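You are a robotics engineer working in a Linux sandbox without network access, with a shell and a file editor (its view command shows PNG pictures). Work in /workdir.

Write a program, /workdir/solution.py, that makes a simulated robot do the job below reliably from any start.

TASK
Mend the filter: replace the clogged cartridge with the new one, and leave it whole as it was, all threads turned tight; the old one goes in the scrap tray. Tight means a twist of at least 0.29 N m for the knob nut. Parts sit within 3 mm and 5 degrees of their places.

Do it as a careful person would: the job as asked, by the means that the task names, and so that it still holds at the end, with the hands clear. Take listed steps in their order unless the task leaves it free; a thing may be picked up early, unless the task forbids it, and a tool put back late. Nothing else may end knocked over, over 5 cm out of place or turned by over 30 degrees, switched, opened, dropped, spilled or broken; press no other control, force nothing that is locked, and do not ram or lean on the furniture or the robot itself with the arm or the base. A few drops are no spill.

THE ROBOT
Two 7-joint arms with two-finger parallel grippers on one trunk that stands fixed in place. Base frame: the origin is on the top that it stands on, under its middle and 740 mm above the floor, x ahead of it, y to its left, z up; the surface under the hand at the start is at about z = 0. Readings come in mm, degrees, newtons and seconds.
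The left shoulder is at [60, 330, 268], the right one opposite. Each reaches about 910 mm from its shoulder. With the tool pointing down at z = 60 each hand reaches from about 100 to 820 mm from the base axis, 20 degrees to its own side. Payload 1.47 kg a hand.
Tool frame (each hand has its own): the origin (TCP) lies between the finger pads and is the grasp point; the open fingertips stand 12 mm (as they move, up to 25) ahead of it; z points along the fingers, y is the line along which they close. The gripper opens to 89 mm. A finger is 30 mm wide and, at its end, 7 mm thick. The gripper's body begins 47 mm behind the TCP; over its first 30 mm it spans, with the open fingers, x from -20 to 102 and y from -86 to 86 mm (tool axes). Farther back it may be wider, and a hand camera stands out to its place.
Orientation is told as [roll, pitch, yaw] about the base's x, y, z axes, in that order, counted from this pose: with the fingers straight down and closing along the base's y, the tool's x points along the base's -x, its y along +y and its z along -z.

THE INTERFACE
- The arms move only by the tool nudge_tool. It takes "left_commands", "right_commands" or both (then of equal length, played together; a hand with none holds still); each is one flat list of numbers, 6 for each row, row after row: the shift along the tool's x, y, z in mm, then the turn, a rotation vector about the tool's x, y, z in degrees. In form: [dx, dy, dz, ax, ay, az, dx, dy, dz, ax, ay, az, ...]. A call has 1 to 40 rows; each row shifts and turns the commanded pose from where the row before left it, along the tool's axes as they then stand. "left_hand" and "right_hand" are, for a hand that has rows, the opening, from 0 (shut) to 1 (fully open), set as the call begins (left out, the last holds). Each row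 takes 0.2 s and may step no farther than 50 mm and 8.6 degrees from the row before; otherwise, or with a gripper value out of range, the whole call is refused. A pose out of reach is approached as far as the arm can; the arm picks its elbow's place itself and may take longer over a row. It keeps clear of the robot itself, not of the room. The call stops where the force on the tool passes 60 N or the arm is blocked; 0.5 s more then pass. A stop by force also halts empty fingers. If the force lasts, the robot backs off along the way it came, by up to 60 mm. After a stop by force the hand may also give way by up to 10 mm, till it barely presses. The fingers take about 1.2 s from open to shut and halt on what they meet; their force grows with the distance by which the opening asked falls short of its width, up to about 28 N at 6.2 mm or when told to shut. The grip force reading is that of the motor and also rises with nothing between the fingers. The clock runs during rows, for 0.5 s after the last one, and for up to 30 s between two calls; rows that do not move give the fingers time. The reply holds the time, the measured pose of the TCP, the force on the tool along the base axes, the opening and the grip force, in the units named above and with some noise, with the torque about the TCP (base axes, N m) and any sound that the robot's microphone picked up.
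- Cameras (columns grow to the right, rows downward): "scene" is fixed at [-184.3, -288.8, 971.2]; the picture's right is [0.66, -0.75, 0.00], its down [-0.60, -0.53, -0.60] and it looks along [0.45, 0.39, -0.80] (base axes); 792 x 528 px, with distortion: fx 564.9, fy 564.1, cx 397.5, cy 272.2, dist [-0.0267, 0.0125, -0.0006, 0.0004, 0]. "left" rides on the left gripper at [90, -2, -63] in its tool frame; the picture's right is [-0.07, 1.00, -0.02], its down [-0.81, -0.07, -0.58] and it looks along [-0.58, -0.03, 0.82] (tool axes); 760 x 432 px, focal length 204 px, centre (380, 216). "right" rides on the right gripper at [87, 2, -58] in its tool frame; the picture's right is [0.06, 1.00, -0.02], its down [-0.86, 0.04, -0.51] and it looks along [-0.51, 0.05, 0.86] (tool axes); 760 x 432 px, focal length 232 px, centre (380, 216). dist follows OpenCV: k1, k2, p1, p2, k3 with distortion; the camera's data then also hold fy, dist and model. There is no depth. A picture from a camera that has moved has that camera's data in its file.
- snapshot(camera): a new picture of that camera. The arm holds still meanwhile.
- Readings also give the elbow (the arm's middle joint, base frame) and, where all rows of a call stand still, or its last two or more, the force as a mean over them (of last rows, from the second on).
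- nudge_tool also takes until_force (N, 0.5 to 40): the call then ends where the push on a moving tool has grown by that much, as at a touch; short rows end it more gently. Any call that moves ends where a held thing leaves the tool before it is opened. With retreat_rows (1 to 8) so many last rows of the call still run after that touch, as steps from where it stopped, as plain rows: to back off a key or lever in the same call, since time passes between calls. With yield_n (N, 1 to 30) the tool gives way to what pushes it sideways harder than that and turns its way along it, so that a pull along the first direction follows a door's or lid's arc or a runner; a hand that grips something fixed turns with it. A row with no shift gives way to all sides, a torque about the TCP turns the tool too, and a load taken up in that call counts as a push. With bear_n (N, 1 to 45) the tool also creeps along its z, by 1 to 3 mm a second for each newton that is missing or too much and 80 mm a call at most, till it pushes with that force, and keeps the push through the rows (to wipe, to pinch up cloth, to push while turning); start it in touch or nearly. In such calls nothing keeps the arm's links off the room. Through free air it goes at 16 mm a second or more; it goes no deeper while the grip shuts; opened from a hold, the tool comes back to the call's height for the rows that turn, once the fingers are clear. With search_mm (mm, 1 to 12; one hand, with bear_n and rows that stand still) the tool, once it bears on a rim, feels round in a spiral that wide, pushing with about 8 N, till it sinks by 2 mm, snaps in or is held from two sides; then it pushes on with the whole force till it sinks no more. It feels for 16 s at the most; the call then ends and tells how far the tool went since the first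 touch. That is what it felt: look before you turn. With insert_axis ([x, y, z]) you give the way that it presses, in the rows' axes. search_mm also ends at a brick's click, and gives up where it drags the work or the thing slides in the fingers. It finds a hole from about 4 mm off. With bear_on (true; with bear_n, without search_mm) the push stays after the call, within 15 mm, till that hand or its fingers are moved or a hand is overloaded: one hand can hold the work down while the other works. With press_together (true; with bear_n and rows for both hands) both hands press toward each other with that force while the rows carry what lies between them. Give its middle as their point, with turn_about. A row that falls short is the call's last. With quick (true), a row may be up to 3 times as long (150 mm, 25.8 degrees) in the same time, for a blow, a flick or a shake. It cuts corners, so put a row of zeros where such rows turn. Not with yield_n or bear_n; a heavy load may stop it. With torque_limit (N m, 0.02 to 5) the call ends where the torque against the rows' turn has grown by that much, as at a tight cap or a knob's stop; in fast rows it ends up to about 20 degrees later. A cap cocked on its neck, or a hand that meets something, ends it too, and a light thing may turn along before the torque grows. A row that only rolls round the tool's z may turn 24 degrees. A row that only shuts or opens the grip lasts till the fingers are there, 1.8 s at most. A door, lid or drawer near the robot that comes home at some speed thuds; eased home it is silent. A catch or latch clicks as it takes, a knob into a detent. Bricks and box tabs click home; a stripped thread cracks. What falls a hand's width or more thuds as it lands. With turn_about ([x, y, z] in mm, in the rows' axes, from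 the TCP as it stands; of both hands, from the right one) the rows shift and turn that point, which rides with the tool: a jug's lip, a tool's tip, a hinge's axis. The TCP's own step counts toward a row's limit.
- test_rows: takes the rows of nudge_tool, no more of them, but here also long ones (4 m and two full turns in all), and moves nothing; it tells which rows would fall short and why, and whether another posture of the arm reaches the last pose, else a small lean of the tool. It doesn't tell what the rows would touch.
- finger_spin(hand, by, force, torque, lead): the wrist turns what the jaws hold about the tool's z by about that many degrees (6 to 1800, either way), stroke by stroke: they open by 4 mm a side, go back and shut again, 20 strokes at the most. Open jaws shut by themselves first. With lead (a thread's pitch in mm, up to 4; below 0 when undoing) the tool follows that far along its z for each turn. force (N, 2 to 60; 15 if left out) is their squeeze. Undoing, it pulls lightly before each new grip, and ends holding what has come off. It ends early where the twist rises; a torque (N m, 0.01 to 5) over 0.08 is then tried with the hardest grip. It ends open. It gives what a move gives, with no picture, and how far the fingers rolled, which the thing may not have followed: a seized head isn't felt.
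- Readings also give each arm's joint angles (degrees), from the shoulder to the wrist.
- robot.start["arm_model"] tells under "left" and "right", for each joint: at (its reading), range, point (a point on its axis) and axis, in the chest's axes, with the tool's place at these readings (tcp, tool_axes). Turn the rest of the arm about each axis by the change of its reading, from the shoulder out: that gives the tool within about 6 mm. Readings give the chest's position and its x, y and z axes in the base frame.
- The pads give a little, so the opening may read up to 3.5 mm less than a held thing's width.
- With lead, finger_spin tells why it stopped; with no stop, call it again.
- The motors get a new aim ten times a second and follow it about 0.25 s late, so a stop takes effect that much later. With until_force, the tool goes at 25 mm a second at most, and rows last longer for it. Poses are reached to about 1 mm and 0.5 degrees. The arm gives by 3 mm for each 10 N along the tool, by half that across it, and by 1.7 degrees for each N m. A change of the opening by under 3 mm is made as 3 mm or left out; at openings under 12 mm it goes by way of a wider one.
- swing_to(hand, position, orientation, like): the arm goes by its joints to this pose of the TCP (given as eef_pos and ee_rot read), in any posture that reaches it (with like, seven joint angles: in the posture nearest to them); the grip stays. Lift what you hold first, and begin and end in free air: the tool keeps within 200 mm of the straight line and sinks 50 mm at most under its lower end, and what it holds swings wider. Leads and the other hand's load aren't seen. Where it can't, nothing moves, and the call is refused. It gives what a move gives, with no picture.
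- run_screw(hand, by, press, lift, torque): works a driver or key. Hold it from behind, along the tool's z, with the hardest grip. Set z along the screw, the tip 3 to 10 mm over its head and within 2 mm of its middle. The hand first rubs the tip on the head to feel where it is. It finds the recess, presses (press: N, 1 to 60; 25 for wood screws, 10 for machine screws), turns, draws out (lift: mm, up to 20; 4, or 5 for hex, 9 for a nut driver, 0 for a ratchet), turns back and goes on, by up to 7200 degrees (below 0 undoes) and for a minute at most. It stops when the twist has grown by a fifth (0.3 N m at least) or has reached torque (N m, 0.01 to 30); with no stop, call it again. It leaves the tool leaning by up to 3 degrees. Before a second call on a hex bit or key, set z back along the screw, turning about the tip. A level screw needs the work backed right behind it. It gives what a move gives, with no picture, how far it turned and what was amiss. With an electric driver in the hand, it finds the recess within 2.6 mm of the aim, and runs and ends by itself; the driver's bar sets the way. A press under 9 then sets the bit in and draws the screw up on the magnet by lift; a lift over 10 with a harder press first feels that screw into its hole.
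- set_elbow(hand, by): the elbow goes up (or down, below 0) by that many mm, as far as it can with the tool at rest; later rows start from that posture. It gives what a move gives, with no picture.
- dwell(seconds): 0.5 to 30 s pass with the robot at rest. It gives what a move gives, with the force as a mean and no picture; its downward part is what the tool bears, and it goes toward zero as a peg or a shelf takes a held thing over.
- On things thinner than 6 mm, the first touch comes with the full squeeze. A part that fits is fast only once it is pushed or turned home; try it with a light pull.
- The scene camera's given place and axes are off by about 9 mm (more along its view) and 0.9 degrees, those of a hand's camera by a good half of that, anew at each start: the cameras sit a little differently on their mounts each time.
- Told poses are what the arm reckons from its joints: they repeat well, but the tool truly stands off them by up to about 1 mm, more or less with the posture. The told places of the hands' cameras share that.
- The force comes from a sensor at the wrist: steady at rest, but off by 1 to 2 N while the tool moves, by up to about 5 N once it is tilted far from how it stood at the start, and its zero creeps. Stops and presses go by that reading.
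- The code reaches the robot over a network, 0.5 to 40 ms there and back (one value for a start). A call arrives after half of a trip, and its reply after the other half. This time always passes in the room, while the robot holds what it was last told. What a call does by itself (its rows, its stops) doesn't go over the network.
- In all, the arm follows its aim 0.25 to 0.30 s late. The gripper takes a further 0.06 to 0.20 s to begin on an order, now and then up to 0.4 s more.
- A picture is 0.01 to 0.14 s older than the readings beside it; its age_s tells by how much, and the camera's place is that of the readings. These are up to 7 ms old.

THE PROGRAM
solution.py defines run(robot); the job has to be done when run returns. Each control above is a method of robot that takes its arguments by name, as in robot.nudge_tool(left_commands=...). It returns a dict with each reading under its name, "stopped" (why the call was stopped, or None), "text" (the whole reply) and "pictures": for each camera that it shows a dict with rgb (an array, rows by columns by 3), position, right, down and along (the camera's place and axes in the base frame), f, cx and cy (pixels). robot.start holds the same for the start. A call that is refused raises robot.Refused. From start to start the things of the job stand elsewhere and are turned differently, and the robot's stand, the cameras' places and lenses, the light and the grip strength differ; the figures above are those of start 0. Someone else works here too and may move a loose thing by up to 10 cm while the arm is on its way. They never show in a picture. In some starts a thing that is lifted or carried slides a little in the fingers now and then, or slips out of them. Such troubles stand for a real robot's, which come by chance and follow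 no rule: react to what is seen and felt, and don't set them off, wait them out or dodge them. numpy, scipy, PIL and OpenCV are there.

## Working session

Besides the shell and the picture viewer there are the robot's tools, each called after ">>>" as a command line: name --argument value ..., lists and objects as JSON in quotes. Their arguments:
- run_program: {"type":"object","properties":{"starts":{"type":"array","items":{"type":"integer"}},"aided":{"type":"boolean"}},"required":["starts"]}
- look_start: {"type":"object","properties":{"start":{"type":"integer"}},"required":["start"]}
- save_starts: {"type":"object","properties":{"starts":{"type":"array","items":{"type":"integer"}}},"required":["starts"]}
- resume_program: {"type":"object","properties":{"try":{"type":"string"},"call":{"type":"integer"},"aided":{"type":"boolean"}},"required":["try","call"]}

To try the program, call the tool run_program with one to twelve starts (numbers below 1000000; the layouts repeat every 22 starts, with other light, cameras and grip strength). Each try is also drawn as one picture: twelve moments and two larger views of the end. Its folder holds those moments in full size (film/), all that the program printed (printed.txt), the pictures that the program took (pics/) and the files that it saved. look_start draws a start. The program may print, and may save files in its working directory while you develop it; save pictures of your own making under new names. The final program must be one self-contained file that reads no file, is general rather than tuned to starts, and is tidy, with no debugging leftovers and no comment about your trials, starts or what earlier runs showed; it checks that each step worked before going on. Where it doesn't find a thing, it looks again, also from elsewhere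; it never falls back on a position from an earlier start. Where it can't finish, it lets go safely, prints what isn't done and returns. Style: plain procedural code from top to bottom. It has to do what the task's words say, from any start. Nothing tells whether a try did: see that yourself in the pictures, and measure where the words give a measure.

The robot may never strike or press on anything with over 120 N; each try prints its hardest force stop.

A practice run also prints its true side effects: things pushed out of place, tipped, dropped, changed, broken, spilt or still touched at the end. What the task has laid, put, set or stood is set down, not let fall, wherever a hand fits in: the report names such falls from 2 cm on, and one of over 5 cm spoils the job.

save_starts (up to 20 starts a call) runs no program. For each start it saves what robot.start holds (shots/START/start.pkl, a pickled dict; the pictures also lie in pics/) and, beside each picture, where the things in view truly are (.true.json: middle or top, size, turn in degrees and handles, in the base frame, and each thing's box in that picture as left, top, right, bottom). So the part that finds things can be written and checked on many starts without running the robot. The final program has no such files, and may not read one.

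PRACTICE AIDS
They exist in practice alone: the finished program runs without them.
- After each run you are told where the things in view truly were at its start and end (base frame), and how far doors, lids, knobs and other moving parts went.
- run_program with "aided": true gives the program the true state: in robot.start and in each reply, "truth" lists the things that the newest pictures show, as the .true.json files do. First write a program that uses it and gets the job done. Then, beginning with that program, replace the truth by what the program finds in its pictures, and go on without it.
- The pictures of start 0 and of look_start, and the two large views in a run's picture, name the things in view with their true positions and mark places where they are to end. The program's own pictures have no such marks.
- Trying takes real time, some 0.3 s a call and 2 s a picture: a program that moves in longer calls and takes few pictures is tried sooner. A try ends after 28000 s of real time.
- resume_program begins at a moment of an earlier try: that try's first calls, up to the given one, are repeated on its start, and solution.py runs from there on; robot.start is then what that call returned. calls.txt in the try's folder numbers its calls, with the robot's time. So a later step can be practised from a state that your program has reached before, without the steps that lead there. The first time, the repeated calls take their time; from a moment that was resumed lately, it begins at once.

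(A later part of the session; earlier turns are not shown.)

```bash
cd /workdir && wc -l dev/core.py dev/wrap.py && sed -n 1,420p dev/core.py
```

```text
  792 dev/core.py
   71 dev/wrap.py
  863 total
"""Mend the filter: swap its clogged cartridge for the new one and close it up tight.

The right hand works and looks; the left one stands aside. Lengths are mm, angles degrees.
A pose is [x, y, z, heading, lean]: the heading is the side on which the hand's camera sits,
and the lean tips the fingers toward that side about their closing line, which stays level.
"""
from types import SimpleNamespace

import cv2
import numpy as np
from scipy import ndimage
from scipy.optimize import least_squares
from scipy.spatial.transform import Rotation

NUT, COVER, OLD, NEW = "knob nut", "cover", "clogged cartridge", "new cartridge"
CUP, ROD, TRAY = "housing", "rod", "scrap tray"

# Sizes at scale 1. `edge` is the radius of the round edge on top by which a thing is measured (below 0:
# a small one, read from outside); `fitted` is that top's height over the table in the whole filter;
# `width` is where the jaws take a part, with the TCP so far `above` its top.
SHAPES = {
    NUT: dict(height=24, radius=22, edge=-3.8, fitted=169, width=44, above=5),
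    COVER: dict(height=69, radius=42, edge=16, fitted=145, width=32, above=9),
    OLD: dict(height=88, radius=27, edge=27, fitted=114, width=54, above=5),
    NEW: dict(height=88, radius=27, edge=27, fitted=114, width=54, above=5),
    CUP: dict(radius=42, edge=38, fitted=76),
    ROD: dict(radius=4, edge=-4, fitted=160),
    TRAY: dict(height=35, radius=105),
}
PLATE_RADIUS, TRAY_FLOOR, FINGERTIP = 115, 4, 25
PITCH, THREAD_LENGTH = 1.25, 6.5
TIGHT, TIGHT_AIM = 0.29, 0.42

SHOULDER = np.array([60.0, -330.0])
ROBOT_POSTS = [(60, 330, 80, 380), (60, -330, 80, 380), (0, 0, 60, 600)]
DOWN = np.diag([-1.0, 1.0, -1.0])
UP = np.array([0.0, 0.0, 1.0])
LEANS = (0, 15, -15, 25, -25, 35, -35, 45)
SURVEY = [(280, -190, 400, 0, 10), (260, 130, 400, 0, 12), (400, -20, 400, 30, 25),
          (300, 200, 360, 60, 25), (340, -330, 380, -20, 10)]

job = SimpleNamespace()


class Trouble(Exception):
    """A step did not go as it should."""


def size(name, what):
    return SHAPES[name][what] * job.scale


def apart(a, b):
    return float(np.hypot(a[0] - b[0], a[1] - b[1]))


def on_filter(name):
    return apart(job.top[name], job.top[CUP]) < 10


def stack_under_nut():
    """Note the places of the whole filter's parts from that of its knob."""
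    for name in (COVER, OLD, CUP, ROD):
        job.top[name] = job.top[NUT] - (size(NUT, "fitted") - size(name, "fitted")) * UP


# ---------------------------------------------------------------- moving

def axes(heading, lean):
    return Rotation.from_euler("ZY", [heading, -lean], degrees=True).as_matrix() @ np.diag([1.0, -1.0, -1.0])


def azimuth(point):
    return np.degrees(np.arctan2(point[1] - SHOULDER[1], point[0] - SHOULDER[0]))


def tool():
    turn = Rotation.from_euler("xyz", job.reading["right_ee_rot"], degrees=True).as_matrix()
    return np.array(job.reading["right_eef_pos"], float), turn @ DOWN


def here():
    place, turn = tool()
    return np.r_[place, np.degrees(np.arctan2([turn[0, 1], turn[2, 0]], [-turn[1, 1], -turn[2, 2]]))]


def twist_of(pose):
    """A pose's heading counted from the arm's own; the last joint takes it up."""
    return (pose[3] - azimuth(pose) + 180) % 360 - 180


def at_height(pose, z):
    return np.r_[pose[:2], z, pose[3:]]


def rows_through(poses, step, turn_step):
    """Rows from the present pose through the given ones, on arcs round the shoulder."""
    stops = [np.array([apart(p, SHOULDER), azimuth(p), p[2], twist_of(p), p[4]]) for p in [here(), *poses]]
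    place, turn = tool()
    rows = []
    for a, b in zip(stops, stops[1:]):
        d = b - a
        length = np.linalg.norm([d[0], np.radians(d[1]) * max(a[0], b[0]), d[2]])
        count = int(max(length / step, np.hypot(d[1] + d[3], d[4]) / turn_step)) + 1
        for reach, angle, z, twist, lean in np.linspace(a, b, count + 1)[1:]:
            to = np.r_[SHOULDER + reach * np.array([np.cos(np.radians(angle)), np.sin(np.radians(angle))]), z]
            turned = axes(angle + twist, lean)
            rows.append(np.r_[turn.T @ (to - place), Rotation.from_matrix(turn.T @ turned).as_rotvec(degrees=True)])
            place, turn = to, turned
    return rows


def nudge(rows, opening=None, **options):
    """Play rows with the right hand; returns why they were stopped, or None."""
    if opening is not None:
        options["right_hand"] = min(1.0, float(opening) / 89)
    for first in range(0, len(rows), 40):
        commands = [float(v) for v in np.ravel(rows[first:first + 40])]
        job.reading = job.robot.nudge_tool(right_commands=commands, **options)
        if job.held and job.reading["right_opening"] < size(job.held, "width") - 8:
            job.lost, job.held = job.held, None
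            job.top[job.lost] = np.r_[here()[:2], job.table + size(job.lost, "height")]
            raise Trouble(f"the {job.lost} slipped out of the fingers")
        if job.reading["stopped"]:
            return job.reading["stopped"]
    return None


def jaws(opening):
    nudge(np.zeros((1, 6)), opening)


def move(pose, step=45, opening=None):
    stopped = nudge(rows_through([pose], step, 7.5), opening)
    if stopped or np.linalg.norm(here()[:3] - pose[:3]) > 8:
        raise Trouble(f"the hand did not get where it should ({stopped or 'out of reach'})")


def feel(pose, step=4, force=4):
    """Move slowly toward a pose; tells whether something was touched on the way."""
    return bool(nudge(rows_through([pose], step, 4), until_force=force))


def safe_height():
    """The TCP's height at which the fingers and their load pass over the filter."""
    hang = size(job.held, "height") + job.offset[2] if job.held else 25
    return job.table + size(NUT, "fitted") + hang + 15


def rise():
    if here()[2] < safe_height() - 3:
        move(at_height(here(), safe_height()), step=20 if job.held else 35)


def travel(pose, opening=None):
    """Go up, then across to above a pose."""
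    rise()
    move(at_height(pose, max(pose[2], safe_height())), opening=opening)


def swing(hand, pose, like):
    angles = Rotation.from_matrix(axes(*pose[3:]) @ DOWN).as_euler("xyz", degrees=True)
    try:
        job.reading = job.robot.swing_to(hand=hand, position=list(pose[:3]), orientation=angles.tolist(), like=like)
    except job.robot.Refused:
        return False
    return not job.reading["stopped"]


# ---------------------------------------------------------------- choosing poses

def in_reach(poses):
    try:
        reply = job.robot.test_rows(right_commands=np.ravel(rows_through(poses, 120, 30)).tolist())
    except job.robot.Refused:
        return False
    return "fall short" not in reply["text"]


def posts(skip=None):
    """All that stands on the table, as upright cylinders: x, y, radius, top."""
    things = [(*top[:2], size(name, "radius"), top[2]) for name, top in job.top.items()
              if name not in (skip, job.held)]
    plate = (*job.top[CUP][:2], PLATE_RADIUS * job.scale, job.table)
    return np.vstack([ROBOT_POSTS, *things, job.leaflet, plate])


def room(pose, obstacles):
    """The least distance between the hand, taken as a set of balls, and the obstacles."""
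    balls = np.array([(0, 42, 8, 15), (0, 52, -20, 20), (0, 65, -65, 22), (82, 25, -70, 24),
                      (0, 0, -120, 50), (0, 0, -190, 50), (0, 0, -260, 55)], float)
    balls = np.vstack([balls, balls[:4] * [1, -1, 1, 1]])
    centres = pose[:3] + balls[:, :3] @ axes(*pose[3:]).T
    beside = np.linalg.norm(centres[:, None, :2] - obstacles[:, :2], axis=2) - obstacles[:, 2]
    over = centres[:, 2:] - obstacles[:, 3]
    return (np.hypot(np.maximum(beside, 0), np.maximum(over, 0)) - balls[:, 3:]).min()


def stance(point, anchor, leans, skip=None, twist=0, lift=0):
    """A pose in reach and with room round the hand that brings `anchor` (tool axes) to a point.

    The first lean that works is taken, with a twist near the given one; the thing `skip` is no obstacle,
    and the hand must be able to go up from there to `lift` over its safe height.
    """
    obstacles = posts(skip)[:-1]
    start = at_height(here(), max(here()[2], safe_height()))
    for least in (5, -10, -40):
        for lean in leans:
            choices = []
            for turn in range(-135, 136, 15):
                heading = azimuth(point) + turn
                pose = np.r_[point - axes(heading, lean) @ anchor, heading, lean]
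                gap = room(pose, obstacles)
                if gap > least:
                    choices.append((abs(turn - twist) / 20 - min(gap, 20), pose))
            for _, pose in sorted(choices, key=lambda choice: choice[0]):
                if in_reach([start, at_height(pose, max(pose[2], safe_height() + lift)), pose]):
                    return pose
    raise Trouble(f"the hand cannot get at {np.round(point).tolist()}")


def free_spots(name):
    """Bare places on the table for a thing, best first: roomy, handy and near the filter."""
    spots = np.mgrid[150:520:15, -480:300:15].reshape(2, -1).T.astype(float)
    obstacles = posts(name)
    gap = (np.linalg.norm(spots[:, None] - obstacles[:, :2], axis=2) - obstacles[:, 2]).min(axis=1)
    reach = np.linalg.norm(spots - SHOULDER, axis=1)
    cost = np.linalg.norm(spots - job.top[CUP][:2], axis=1) - 6 * np.minimum(gap, 95)
    usable = (gap > size(name, "radius") + 15) & (reach > 290) & (reach < 600)
    for _ in range(6):
        if usable.any():
            best = spots[usable][cost[usable].argmin()]
            usable &= np.linalg.norm(spots - best, axis=1) > 70
            yield best


# ---------------------------------------------------------------- seeing

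def look():
    return job.robot.snapshot(camera="right")["pictures"]["right"]


def camera(picture, fix):
    """A picture's true viewpoint and axes, given how the camera sits askew on its bracket."""
    told = np.array([picture["right"], picture["down"], picture["along"]]).T
    return picture["position"] + told @ fix[:3], told @ Rotation.from_rotvec(fix[3:], degrees=True).as_matrix()


def project(picture, points, fix):
    eye, turn = camera(picture, fix)
    seen = (points - eye) @ turn
    return seen[..., :2] / np.maximum(seen[..., 2:], 1) * picture["f"] + [picture["cx"], picture["cy"]]


def colours(picture, points):
    """The logarithm of the colours at a sheet of points; NaN outside the picture."""
    pixels = project(picture, points, job.fix).astype(np.float32)
    rgb = cv2.remap(picture["rgb"].astype(np.float32), pixels[..., 0], pixels[..., 1], cv2.INTER_LINEAR,
                    borderValue=(np.nan,) * 3)
    return np.log(rgb + 10)


def sheet(centre, half, step):
    """A level square of points."""
    ticks = np.arange(-half, half + step / 2, step)
    return np.stack(np.broadcast_arrays(centre[0] + ticks[:, None], centre[1] + ticks, centre[2]), axis=-1)


def along_ray(picture, point, z):
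    """Where the line of sight to a point crosses the height z."""
    eye = camera(picture, job.fix)[0]
    return eye + (point - eye) * (z - eye[2]) / (point[2] - eye[2])


def ring(image, radius):
    """For each pixel, the sorted values on a circle round it."""
    shifts = [np.float32([[1, 0, radius * np.cos(a)], [0, 1, radius * np.sin(a)]]) for a in np.arange(16) * np.pi / 8]
    return np.sort([cv2.warpAffine(image, s, image.shape[::-1], borderMode=cv2.BORDER_REPLICATE) for s in shifts], 0)


def likeness(name, view, mm):
    """How much each pixel of a view from above looks like the middle of a thing; mm is pixels per mm."""
    red, green, blue = (np.ascontiguousarray(view[..., k]) for k in range(3))
    if name == NUT:
        orange = ring(red - (green + blue) / 2, 12 * mm)[0]
        return np.minimum(3 * orange - 0.9, ring(red, 9 * mm)[0] - ring(red, 1.5 * mm)[8])
    if name == COVER:
        shade = view.max(axis=2)
        return ring(shade, 23 * mm)[4] - np.maximum(ring(shade, 12 * mm)[13], ring(shade, 8 * mm)[11])
    if name == CUP:
        return ring(blue - red, 35 * mm)[3] - ring(blue - red, 42 * mm)[11]
    tint = view.min(axis=2) if name == NEW else 2 * green - blue
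    band = ring(tint, 19.5 * mm)[1]
    return np.minimum(2 * (band - ring(tint, 34 * mm)[8]), band - ring(tint, 7 * mm)[6])


def outline(picture, name, guess, reach):
    """Fit the round edge on top of a thing near a guess; returns its middle and how clearly it shows."""
    radius = size(name, "edge")
    angles = np.arange(60) * np.pi / 30
    spokes = np.c_[np.cos(angles), np.sin(angles), 0 * angles]
    sight = guess - camera(picture, job.fix)[0]
    if radius > 0 and np.hypot(*sight[:2]) > 0.2 * abs(sight[2]):
        spokes = spokes[spokes @ sight > 0]  # from the side, the near half merges with the wall under it
    middle = np.array(guess, float)
    for span in (reach, 3):
        ticks = np.maximum(abs(radius) + np.sign(radius) * np.arange(-span, span, 0.1), 0)
        profiles = colours(picture, middle + spokes[:, None] * ticks[:, None])
        seen = np.isfinite(profiles).all(axis=(1, 2))
        if seen.mean() < 0.6:
            return middle, 0
        own = np.median(profiles[seen, len(ticks) // 2 - 25], axis=0)
        change = np.tanh(np.linalg.norm(profiles[seen] - own, axis=2) / 1.5)
        slope = ndimage.gaussian_filter1d(change, 5, axis=1, order=1, mode="nearest")
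        points = (middle + spokes[seen] * ticks[slope.argmax(axis=1), None])[:, :2]
        fit = least_squares(lambda v: np.r_[np.linalg.norm(points - v[:2], axis=1) - abs(radius) - v[2], [v[2]] * 6],
                            [*middle[:2], 0], loss="soft_l1", f_scale=0.3)
        middle[:2] = fit.x[:2]
    on_edge = np.abs(fit.fun[:-6]) < 0.9
    if on_edge.sum() < len(spokes) / 2 or abs(fit.x[2]) > 1 + abs(radius) / 15:
        return middle, 0
    return middle, 10 * slope.max(axis=1)[on_edge].sum() / len(spokes)


def find_tray(picture, guess, half):
    points = sheet(guess, half, 2)
    view = colours(picture, points)
    red = ndimage.binary_opening(view[..., 0] - view[..., 1:].max(axis=2) > 0.45, iterations=2)
    if NUT in job.top:
        red &= np.linalg.norm(points - along_ray(picture, job.top[NUT] - 12 * UP, guess[2]), axis=2) > 45
    labels, count = ndimage.label(red)
    if count:
        patch = points[labels == np.bincount(labels[red]).argmax()]
        middle, sides, _ = cv2.minAreaRect(patch[:, :2].astype(np.float32))
        if min(sides) > 95 and 130 < max(sides) < 230:
            return np.r_[middle, guess[2]]
    return None


def find(picture, name, guess, half):
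    """The middle of a thing's top, sought at the height of the guess and within `half` of it, or None."""
    if name == TRAY:
        return find_tray(picture, guess, half + 100)
    step = 1.0 if half < 200 else 2.0
    points = sheet(guess, half + 40, step)
    view = colours(picture, points)
    seen = np.isfinite(view[..., 0])
    if not seen.any():
        return None
    view[~seen] = np.median(view[seen], axis=0)
    score = likeness(name, view, job.scale / step)
    for other in (NUT, COVER, OLD, NEW):
        if other in job.top and other not in (name, job.held) and name != CUP and apart(job.top[other], guess) > 25:
            score[np.linalg.norm(points - along_ray(picture, job.top[other], guess[2]), axis=2) < 20] = 0
    for _ in range(3):
        best = np.unravel_index(score.argmax(), score.shape)
        if score[best] < (0.55 if name == NEW else 0.35):
            break
        middle = outline(picture, name, points[best], 3 if name == NUT else 6)
        if middle is not None:
            return middle
        score[np.linalg.norm(points - points[best], axis=2) < 15] = 0
    return None


def height_of(name, guess, slack):
    """The height of a part's top, from a slanted look; None if it is not within `slack` over or under the guess."""
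    picture = look()
    for rough in sorted(np.arange(-(slack // 2), slack // 2 + 1) * 2, key=abs):
        seen = outline(picture, name, guess + rough * UP, 3.5)
        if seen is not None:
            shifts = rough + np.arange(-3, 3, 0.1)
            misses = [apart(guess, along_ray(picture, seen, guess[2] + shift)) for shift in shifts]
            best = np.argmin(np.hypot(misses, 0.15 * shifts))
            if misses[best] < 2.5:
                return guess[2] + shifts[best]
    return None


def look_down_on(point, height=0, twist=0):
    """A picture from straight above a point, where an error in its height does not matter, or from near there."""
    for back in (0, 80, 160):
        eye = np.r_[point[:2] + (SHOULDER - point[:2]) * back / 700, max(point[2] + height, safe_height() + 75)]
        for lean in (8, 25, 40):
            try:
                pose = stance(eye + (lean - 8) * UP, job.eye, [lean], twist=twist)
            except Trouble:
                continue
            travel(pose)
            return look()
    raise Trouble(f"the hand cannot look down on {np.round(point).tolist()}")


def search(name, z):
    """Look for a thing all over the table."""
    for pose in SURVEY:
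        travel(np.array(pose, float))
        found = find(look(), name, np.array([330, 0, z]), 480)
        if found is not None:
            return found
    raise Trouble(f"the {name} is not to be seen")


def locate(name):
    """Measure where a thing is now, with all that it is stacked with; returns the picture that shows it."""
    together = [other for other in job.top if other != job.held and on_filter(other)] if on_filter(name) else [name]
    for _ in range(4):
        guess = job.top[name]
        picture = look_down_on(guess)
        found = find(picture, name, guess, 130)
        place = search(name, guess[2]) if found is None else found
        for other in together:
            job.top[other] = at_height(place, job.top[other][2])
        if found is not None and apart(found, guess) < 15:
            return picture
    raise Trouble(f"the {name} cannot be measured from above")


def find_again(name):
    """Find a part that fell: back over the rod, or somewhere on the table."""
```

```bash
cd /workdir && sed -n 420,1000p dev/core.py
```

```text
    """Find a part that fell: back over the rod, or somewhere on the table."""
    fell_at = at_height(job.top[name], job.table + size(name, "height"))
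    jaws(89)
    seat = at_height(job.top[ROD], job.table + size(name, "fitted"))
    found = find(look_down_on(seat), name, seat, 0)
    if found is None or apart(found, seat) > 8:
        found = find(look_down_on(fell_at), name, fell_at, 180)
    job.top[name] = search(name, fell_at[2]) if found is None else found


def map_leaflet(pictures):
    """The leaflet as posts: it rises backward from a long, straight, pale edge on the table."""
    pivot = np.array([450, 200, job.table])
    best, leaflet = 0.08, np.empty((0, 4))
    for angle in np.arange(-40, 41, 2):
        turn = Rotation.from_euler("z", angle, degrees=True).as_matrix()
        points = pivot + sheet(np.zeros(3), 500, 5)[50:150] @ turn.T
        pale = np.fmin.reduce([colours(picture, points).min(axis=2) for picture in pictures])
        step = np.fmax(pale[5:-1], pale[6:]) - np.fmax(pale[:-6], pale[2:-4])
        edge = ndimage.uniform_filter1d(np.nan_to_num(step).clip(0, 0.35), 84, axis=1, mode="constant")
        if edge.max() > best:
            best, foot = edge.max(), points[4:][np.unravel_index(edge.argmax(), edge.shape)]
            back, side = np.mgrid[0:211:15, -225:226:15].reshape(2, -1)
            places = foot[:2] + np.c_[back, side] @ turn[:2, :2].T
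            leaflet = np.c_[places, np.full(len(back), 10), job.table + np.minimum(1.6 * back, 270)]
    return leaflet


# ---------------------------------------------------------------- getting ready

def clear_arms():
    """stand the left arm aside and ready the right one"""
    rows = {f"{hand}_commands": [0, 0, -max(0, 390 - job.reading[f"{hand}_eef_pos"][2]) / 8, 0, 0, 0] * 8
            for hand in ("left", "right")}
    job.reading = job.robot.nudge_tool(left_hand=1, right_hand=1, **rows)
    for _ in range(2):
        swing("left", (430, 330, 390, 0, 0), [0, -20, 0, 112, 0, 88, 0])
        swing("left", (0, 690, 390, 100, 0), [-100, -20, 0, 112, 0, 88, 0])
        aside = swing("left", (-250, 830, 310, 122, 0), [-122, 21, 0, 74, 0, 85, 0])
        if swing("right", SURVEY[0], [32, -46, 0, 129, -5, 88, 32]) and aside:
            return
    raise Trouble("the arms cannot take their working postures")


def survey():
    """Find the filter, the new cartridge, the tray and the leaflet roughly; returns the pictures."""
    sought = {NUT: size(NUT, "fitted"), NEW: size(NEW, "height"), TRAY: size(TRAY, "height")}
    job.top, pictures = {}, []
    for pose in SURVEY:
        if sought or len(pictures) < 3:
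            travel(np.array(pose, float), 89)
            pictures.append(look())
            for name, height in list(sought.items()):
                found = find(pictures[-1], name, np.array([300, 0, job.table + height]), 420)
                if found is not None:
                    job.top[name] = found
                    del sought[name]
    if sought:
        raise Trouble(f"the {next(iter(sought))} is not to be seen")
    stack_under_nut()
    place, turn = tool()
    job.eye = turn.T @ (pictures[-1]["position"] - place)
    job.leaflet = map_leaflet(pictures)
    return pictures


def solve_sights(sights, touched):
    """The camera's true seat and the knob's place that fit the sights best; tells whether they do fit."""
    def errors(v):
        misses = [project(picture, v[6:], v[:6]) - pixel for picture, pixel in sights]
        return np.concatenate([*misses, v[:3] / 10, v[3:6], [0 if touched is None else 2 * (v[8] - touched)]])

    fit = least_squares(errors, np.r_[job.fix, job.top[NUT]])
    if len(sights) < 4 or np.abs(fit.fun[:-7]).max() > 2.5:
        return False
    job.fix, job.top[NUT] = fit.x[:6], fit.x[6:]
    stack_under_nut()
    return True


def calibrate():
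    """See the knob's hole from several sides and touch its top, to learn its place and the camera's seat."""
    locate(NUT)
    sights = []
    for height, twist in ((260, 0), (120, 90), (None, 90), (120, -90), (None, -90)):
        if height:
            picture = look_down_on(job.top[NUT], height, twist)
        else:
            travel(stance(job.top[NUT], 45 * UP, [0], NUT, twist))
            picture = look()
        hole = find(picture, NUT, job.top[NUT], 10)
        if hole is not None:
            sights.append((picture, project(picture, hole, job.fix)))
    if not solve_sights(sights, None):
        raise Trouble("the sights of the knob nut do not agree")
    pose = np.r_[job.top[NUT] + FINGERTIP * UP, here()[3], 0]
    move(at_height(pose, pose[2] + 20))
    jaws(18)
    touched = here()[2] - FINGERTIP if feel(at_height(pose, pose[2] - 18), step=2, force=3) else None
    move(at_height(pose, pose[2] + 20))
    jaws(89)
    if touched is None or not solve_sights(sights, touched):
        raise Trouble("the knob nut is not felt where it was seen")


# ---------------------------------------------------------------- handling parts

def close_in(name, pose, above):
    """Bring the open fingers round a part, looking twice on the way that it stays where it was seen."""
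    move(at_height(pose, job.top[name][2] + above + 35), step=30)
    z = height_of(name, job.top[name], 10)
    if z is None or feel(at_height(pose, z + above)):
        return False
    z = height_of(name, at_height(job.top[name], z), 3)
    if z is not None:
        job.top[name][2] = z
    return z is not None


def grip(name, leans=LEANS, twist=0):
    """Take a standing part by its top."""
    for _ in range(3):
        locate(name)
        above = SHAPES[name]["above"]
        pose = stance(job.top[name] + above * UP, np.zeros(3), leans, name, twist, size(name, "height") - 15)
        travel(pose, size(name, "width") + 22)
        if close_in(name, pose, above + (min(4, abs(pose[4]) / 4) if name in (NUT, COVER) else 0)):
            jaws(0)
            if abs(job.reading["right_opening"] - size(name, "width")) < 5:
                place, turn = tool()
                job.held, job.lean, job.offset = name, pose[4], turn.T @ (job.top[name] - place) * [1, 0, 1]
                return
            jaws(size(name, "width") + 22)
    raise Trouble(f"the {name} cannot be gripped")


def release():
    """Let go of the part, draw back and see that it stands where it was left."""
    name, job.held = job.held, None
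    place, turn = tool()
    job.top[name] = place + turn @ job.offset
    jaws(size(name, "width") + 20)
    rise()
    seen = find(look(), name, job.top[name], 0)
    if seen is None or apart(seen, job.top[name]) > 12:
        job.lost = name
        raise Trouble(f"the {name} does not stand where it was left")


def set_down(spots, floor):
    """Stand the held part on the first of the spots that the hand can get at."""
    name = job.held
    rise()
    for spot in spots:
        try:
            pose = stance(np.r_[spot[:2], floor + size(name, "height")], job.offset, [job.lean])
        except Trouble:
            continue
        travel(pose)
        move(at_height(pose, pose[2] + 22), step=30)
        if not feel(at_height(pose, pose[2] - 12), step=3):
            raise Trouble(f"nothing bears the {name} where it was to stand")
        job.offset += tool()[1][2] * (pose[2] - here()[2])
        release()
        return
    raise Trouble(f"there is no room to set the {name} down")


def park():
    set_down(free_spots(job.held), job.table)


def take_upright(name):
    """Grip a part with the fingers straight down; one in an awkward place is first brought out of it."""
    grip(name)
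    if job.lean:
        park()
        grip(name, [0])


def lower_over_rod(seat):
    """Lower the held part over the rod till its top is seen at the height `seat`."""
    name = job.held
    top = at_height(job.top[ROD], seat)
    pose = stance(top, job.offset, [0], COVER)
    travel(pose)
    feel(at_height(pose, pose[2] - 5))
    for _ in range(3):
        reckoned = here()[2] - job.offset[2]
        seen = height_of(name, at_height(top, reckoned), 14)
        if seen is not None:
            job.offset[2] = here()[2] - seen  # it may have slid in the fingers
        if here()[2] - job.offset[2] < seat + 2.2:
            return
        nudge(np.zeros((3, 6)), bear_n=5, search_mm=5)
        feel(at_height(here(), seat + job.offset[2] - 5))
    raise Trouble(f"the {name} does not go down onto its seat")


def stroke_range():
    """The twists between which the hand can turn on the knob."""
    pose = here()
    ends = [next((end for end in side * np.array([120, 90, 60, 30])
                  if in_reach([np.r_[pose[:3], azimuth(pose) + end + side * 10, 0]])), 0) for side in (-1, 1)]
    if ends[1] - ends[0] < 60:
        raise Trouble("the hand has no room to turn the knob nut")
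    return ends


def roll_to(twist, lead=0.0, **options):
    """Turn the hand about the rod, following a thread's lead; returns why it stopped early, or None."""
    by = twist_of(here()) - twist
    count = int(abs(by) / 23.5) + 1
    return nudge([[0, 0, lead * by / count / 360, 0, 0, by / count]] * count, **options)


def regrip_nut(twist):
    job.held = None
    jaws(size(NUT, "width") + 12)
    if roll_to(twist):
        raise Trouble("the hand met something beside the knob nut")
    job.held = NUT
    jaws(0)


def unscrew():
    """Undo the held nut stroke by stroke till a light pull takes it off the rod."""
    low, high = stroke_range()
    for _ in range(3000 // (high - low)):
        if roll_to(high, PITCH * job.scale):
            raise Trouble("the knob nut does not turn")
        if not nudge([[0, 0, -0.5, 0, 0, 0]] * 8 + [[0, 0, -2, 0, 0, 0]] * 8, until_force=3):
            return
        regrip_nut(low)
    raise Trouble("the knob nut does not come off")


def tighten():
    """Turn the seated nut on in small steps; returns the twist reached, as a mean of the shaky readings."""
    twists = [0] * 3
    while len(twists) < 14 and np.mean(twists[-4:]) < TIGHT_AIM:
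        nudge([[0, 0, 0, 0, 0, 1.5]] * 2)
        twists.append(job.reading["right_wrist_torque"][2] - job.torque_zero)
    return np.mean(twists[-4:])


def screw_down():
    """Run the held nut down its thread and tighten it."""
    low, high = stroke_range()
    for _ in range(3000 // (high - low)):
        if roll_to(low, PITCH * job.scale, torque_limit=0.15):
            regrip_nut((low + high) / 2 + 20)
            if tighten() > TIGHT + 0.04:
                return
        regrip_nut(high)
    raise Trouble("the knob nut does not come tight")


# ---------------------------------------------------------------- the steps

def measure_filter():
    """measure the filter"""
    pictures = survey()
    calibrate()
    job.torque_zero = job.reading["right_wrist_torque"][2]
    grip(NUT, [0], twist=-105)
    job.scale = (job.reading["right_opening"] + 0.4) / SHAPES[NUT]["width"]
    job.table = job.top[NUT][2] - size(NUT, "fitted")
    stack_under_nut()
    for name in (NEW, TRAY):
        job.top[name][2] = job.table + size(name, "height")
    job.leaflet = map_leaflet(pictures)


def remove_nut():
    """take the knob nut off"""
    if on_filter(NUT):
        if not job.held:
            grip(NUT, [0], twist=-105)
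        unscrew()
        park()


def remove_cover():
    """take the cover off"""
    if on_filter(COVER):
        grip(COVER, [0])
        job.seat.setdefault(COVER, job.top[COVER][2])
        park()


def scrap_old():
    """put the clogged cartridge in the scrap tray"""
    in_tray = at_height(job.top[TRAY], job.table + size(OLD, "height"))
    grip(OLD, [stance(in_tray, np.zeros(3), LEANS, OLD)[4]])
    job.seat.setdefault(NEW, job.top[OLD][2])
    locate(TRAY)
    set_down([job.top[TRAY]], job.table + TRAY_FLOOR)


def fit_new():
    """fit the new cartridge"""
    take_upright(NEW)
    locate(CUP)
    lower_over_rod(job.seat[NEW])
    release()


def fit_cover():
    """put the cover back"""
    take_upright(COVER)
    locate(CUP)
    lower_over_rod(job.seat[COVER])
    release()


def fit_nut():
    """screw the knob nut on tight"""
    seat = job.seat[COVER] + size(NUT, "height")
    take_upright(NUT)
    if not on_filter(NUT):
        tip = outline(locate(COVER), ROD, job.top[ROD], 3.5)
        if tip is not None:
            job.top[ROD] = tip
        lower_over_rod(seat + THREAD_LENGTH)
    screw_down()
    seen = height_of(NUT, at_height(job.top[ROD], seat), 8)
    if seen is None or seen > seat + 3:
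        raise Trouble("the knob nut does not sit on the cover")
    job.offset[2] = here()[2] - seen
    release()


def recover():
    """Get the hand empty and clear, and find a part that went astray."""
    if job.held == NUT and apart(here(), job.top[ROD]) < 8 and here()[2] - job.offset[2] < job.top[ROD][2] + 19:
        release()
    elif job.held:
        park()
    rise()
    if job.lost:
        find_again(job.lost)
        job.lost = None


def attempt(step):
    """Do a step, recovering and trying again where it goes wrong; tells whether it is done."""
    for tries in range(4):
        try:
            if tries:
                recover()
            step()
            return True
        except Trouble as trouble:
            print(f"Trying to {step.__doc__}: {trouble}.")
    return False


def withdraw():
    """get the hand clear"""
    job.lost = None
    recover()
    travel(np.array(SURVEY[0], float))


def run(robot):
    vars(job).update(robot=robot, reading=robot.start, fix=np.zeros(6), scale=0.97, table=-3.0, top={}, seat={},
                     leaflet=np.empty((0, 4)), held=None, lost=None)
    steps = [clear_arms, measure_filter, remove_nut, remove_cover, scrap_old, fit_new, fit_cover, fit_nut]
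    while steps and attempt(steps[0]):
        steps.pop(0)
    attempt(withdraw)
    print("Not done: " + "; ".join(step.__doc__ for step in steps) if steps else "The filter is mended.")
```

```bash
cd /workdir && cat dev/wrap.py dev/ed.py dev/lg.sh dev/rec.py dev/slides.py; ls dev runs
```

```text
# ======== development wrapper
import pickle as _pk, time as _tm, traceback as _tb
_LOG=open('log.txt','w'); _REC=[]; _T={}; _N=[0,0]
def _f(v):
    if isinstance(v,dict): return 'pic'
    if isinstance(v,(np.ndarray,list,tuple)):
        try: return '['+' '.join('%.1f'%x for x in np.ravel(v)[:8])+']'
        except Exception: return str(v)[:30]
    if isinstance(v,(float,np.floating)): return '%.2f'%v
    return str(v)[:60]
def _log(*a): print(*a,file=_LOG,flush=True)
class _Proxy:
    def __init__(s,r): s._r=r; s.start=r.start; s.Refused=r.Refused
    def __getattr__(s,n):
        fn=getattr(s._r,n)
        def w(**kw):
            _N[0]+=1
            try: r=fn(**kw)
            except Exception as e:
                _log('  #%d %s REFUSED %s'%(_N[0],n,e)); raise
            t=r.get('truth') or []; t=t['things'] if isinstance(t,dict) else t
            for o in t:
                q=_T.get(o['name'])
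                if q and 'centre' in o and o['name']!={'cover':'filter cover'}.get(job.held,job.held) and (np.linalg.norm(np.subtract(o['centre'],q['centre']))>2.5 or abs((o['yaw']-q['yaw']+180)%360-180)>(1.5 if 'housing' in o['name'] else 400)): _log('  MOVED',o['name'],_f(q['centre']),q['yaw'],'->',_f(o['centre']),o['yaw'],'tilt',o['tilt'],'seen at #%d'%_N[0])
                _T[o['name']]=o
            if n=='test_rows':
                if 'fall short' in r['text']: _log('  #%d test'%_N[0],r['text'][28:130].replace('\n',' '))
                return r
            if n=='snapshot':
                p=r['pictures'][kw['camera']]
                _REC.append(dict(n=_N[0],cam={k:v for k,v in p.items() if k!='rgb'},truth=dict(_T),tool=tool(),state={k:_pk.loads(_pk.dumps(v)) for k,v in vars(job).items() if k not in('robot','reading','pictures')},stack=[f.name for f in _tb.extract_stack()[-12:-1] if f.name not in('w','g','run')]))
                _log('  #%d snap'%_N[0]); return r
            opt={k:(round(v,2) if isinstance(v,float) else v) for k,v in kw.items() if not k.endswith('commands') and k not in('position','orientation','like')}
            line='  #%d t%.0f %s %s rot%s F%s Tz%.2f o%.1f %s'%(_N[0],r['time_s'],n[:5],_f(r['right_eef_pos']),_f(r['right_ee_rot']),_f(r['right_ft_force']),r['right_wrist_torque'][2],r['right_opening'],opt or '')
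            nm={'cover':'filter cover'}.get(job.held,job.held)
            if nm in {o['name'] for o in t}:
                o=_T[nm]; R=Rotation.from_euler('xyz',r['right_ee_rot'],degrees=True).as_matrix()@DOWN
                line+=' INHAND %s tilt %s yaw %s'%(_f(R.T@(np.array(o['centre'])-r['right_eef_pos'])),o['tilt'],o['yaw'])
            if r['stopped']: line+=' STOP '+r['stopped'][:70]
            for l in r['text'].split('\n'):
                if not l.startswith(('time_s','left','right_','chest','right joints','stopped','head')): line+=' | '+l[:110]
            _log(line); return r
        return w
def _trace(n):
    fn=globals()[n]
    def g(*a,**k):
        quiet=n in('find','height_of','stance','tighten','stroke_range','solve_sights')
        if not quiet: _log('>',n,*map(_f,a))
        try: r=fn(*a,**k)
        except Exception as e:
            _log('!',n,repr(e)); raise
        ex=''
        if n in('find','height_of','locate','grip','solve_sights','find_again'):
            name=a[1] if n=='find' else NUT if n=='solve_sights' else a[0]; o=_T.get({'cover':'filter cover','housing':'filter housing','rod':'filter housing'}.get(name,name))
            if not quiet or n=='solve_sights': ex=' top '+_f(job.top[name])
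            if o: ex+=' TRUE %s tilt %s'%(_f([*o['centre'][:2],o['foot_top_z'][1]]),o['tilt'])
        if quiet or ex: _log('<',n,*[_f(x) for x in a if not isinstance(x,dict)],'->',_f(r),ex)
        return r
    g.__name__=n; g.__doc__=fn.__doc__; globals()[n]=g
for _n,_v in list(globals().items()):
    if callable(_v) and getattr(_v,'__module__',None)==run.__module__ and not isinstance(_v,type) and (_n.startswith(('remove_','fit_','scrap_','measure_','stand_','check_')) or _n in 'find height_of solve_sights find_again stance stroke_range locate grip search calibrate survey set_down release lower_over_rod tighten unscrew screw_down recover'.split()): _trace(_n)
_run=run
def run(robot):
    t=robot.start.get('truth') or []
    for o in (t['things'] if isinstance(t,dict) else t): _T[o['name']]=o
    try: _run(_Proxy(robot))
    finally:
        _pk.dump(_REC,open('rec.pkl','wb'))
        print('t',job.reading['time_s'],'calls',_N[0],'scale %.3f table %.1f'%(job.scale,job.table))
import re
def put(name,new,path='/workdir/dev/core.py'):
    s=open(path).read()
    m=re.search(r'^def %s\(.*?(?=^\S|\Z)'%name,s[:],re.S|re.M) if False else None
    i=s.index('\ndef %s('%name)+1
    m=re.search(r'\n\n\n(?=\S)',s[i:]); j=i+m.start() if m else len(s.rstrip('\n'))
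    new=new.strip('\n')
    s=s[:i]+new+s[j:] if new else s[:i]+s[j+3:]
    open(path,'w').write(s)
def rep(a,b,path='/workdir/dev/core.py'):
    s=open(path).read(); assert s.count(a)==1,(s.count(a),a); open(path,'w').write(s.replace(a,b))
#!/bin/bash
# lg.sh run pattern before after : compact view of a log
grep -m${5:-1} -B$3 -A$4 -- "$2" runs/$1/log.txt | grep -v -e ' snap$' -e 'dwell' -e '< stance' -e ' test ' | sed -e "s/nudge //; s/{'right_hand': \([0-9.]*\)}/h\1/; s/'until_force'/uf/; s/'torque_limit'/tl/; s/STOP stopped in row/STOP/; s/(right hand): //; s/the force on the tool changed by as muc/force/; s/INHAND/IN/; s/tilt 0//; s/knob nut/nut/g; s/ cartridge//g; s/<generator[^>]*>//; s/^  //" | cut -c1-${W:-150}
import sys,pickle,glob,cv2,numpy as np
sys.path[:0]=['/workdir/dev','/workdir']
from mont import montage
import core
from core import *
np.set_printoptions(precision=1,suppress=True,linewidth=200)
TN={'cover':'filter cover','housing':'filter housing','rod':'filter housing'}
def recs(run):
    R=pickle.load(open(f'/workdir/runs/{run}/rec.pkl','rb'))
    fs=sorted(glob.glob(f'/workdir/runs/{run}/pics/*_right.png'),key=lambda f:int(f.split('/')[-1].split('_')[0]))[-len(R):]
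    for r,f in zip(R,fs): r['pic']=dict(r['cam'],rgb=cv2.imread(f)[...,::-1].copy()); r['file']=f
    return R
def use(r): vars(job).update(pickle.loads(pickle.dumps(r['state'])))
def true(r,name):
    o=r['truth'][TN.get(name,name)]; return np.array([*o['centre'][:2],o['foot_top_z'][1]])
def patch(r,c,half,n=200):
    use(r); return np.nan_to_num(np.exp(colours(r['pic'],sheet(c,half,2*half/n)))-10).astype(np.uint8)[...,::-1].copy()
import re,sys,glob,numpy as np
for d in sorted(glob.glob(f'/workdir/runs/{sys.argv[1]}*')):
    prev=None; step=''
    for l in open(d+'/log.txt'):
        if re.match(r'> (remove|fit|scrap|measure|stand)',l): step=l.split()[1]
        if l.startswith('< grip'): prev=None
        m=re.search(r'(#\d+) t\d+ \w+ \[(.*?)\] rot\[(.*?)\].* o(\S+) .*INHAND \[(.*?)\] tilt (\S+)',l)
        if m:
            v=np.array(m[5].split(),float); rot=np.array(m[3].split(),float)
            if prev is not None and np.linalg.norm(v-prev)>2: print(d.split('/')[-1],step,m[1],'z',m[2].split()[2],prev,'->',v,'tilt',m[6],'hand %.0f'%np.hypot(*rot[:2]),'o',m[4],'LEFT' if 'left the tool' in l else '')
            prev=v
dev:
base.py
core.py
e1.py
e10.py
e2.py
e3.py
e4.py
e5.py
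e6.py
e7.py
e8.py
e9.py
ed.py
kin.py
lg.sh
p1.py
p2.py
rec.py
slides.py
t1.py
wrap.py

runs:
003_start0
004_start0
005_start0
006_start19
007_start0
008_start0
009_start1
009_start10
009_start14
009_start15
009_start16
009_start17
009_start18
009_start19
009_start20
009_start3
009_start6
009_start7
010_start0
010_start1
010_start2
010_start3
010_start4
010_start5
010_start6
010_start7
011_start6
012_start6
013_start0
014_start8
```

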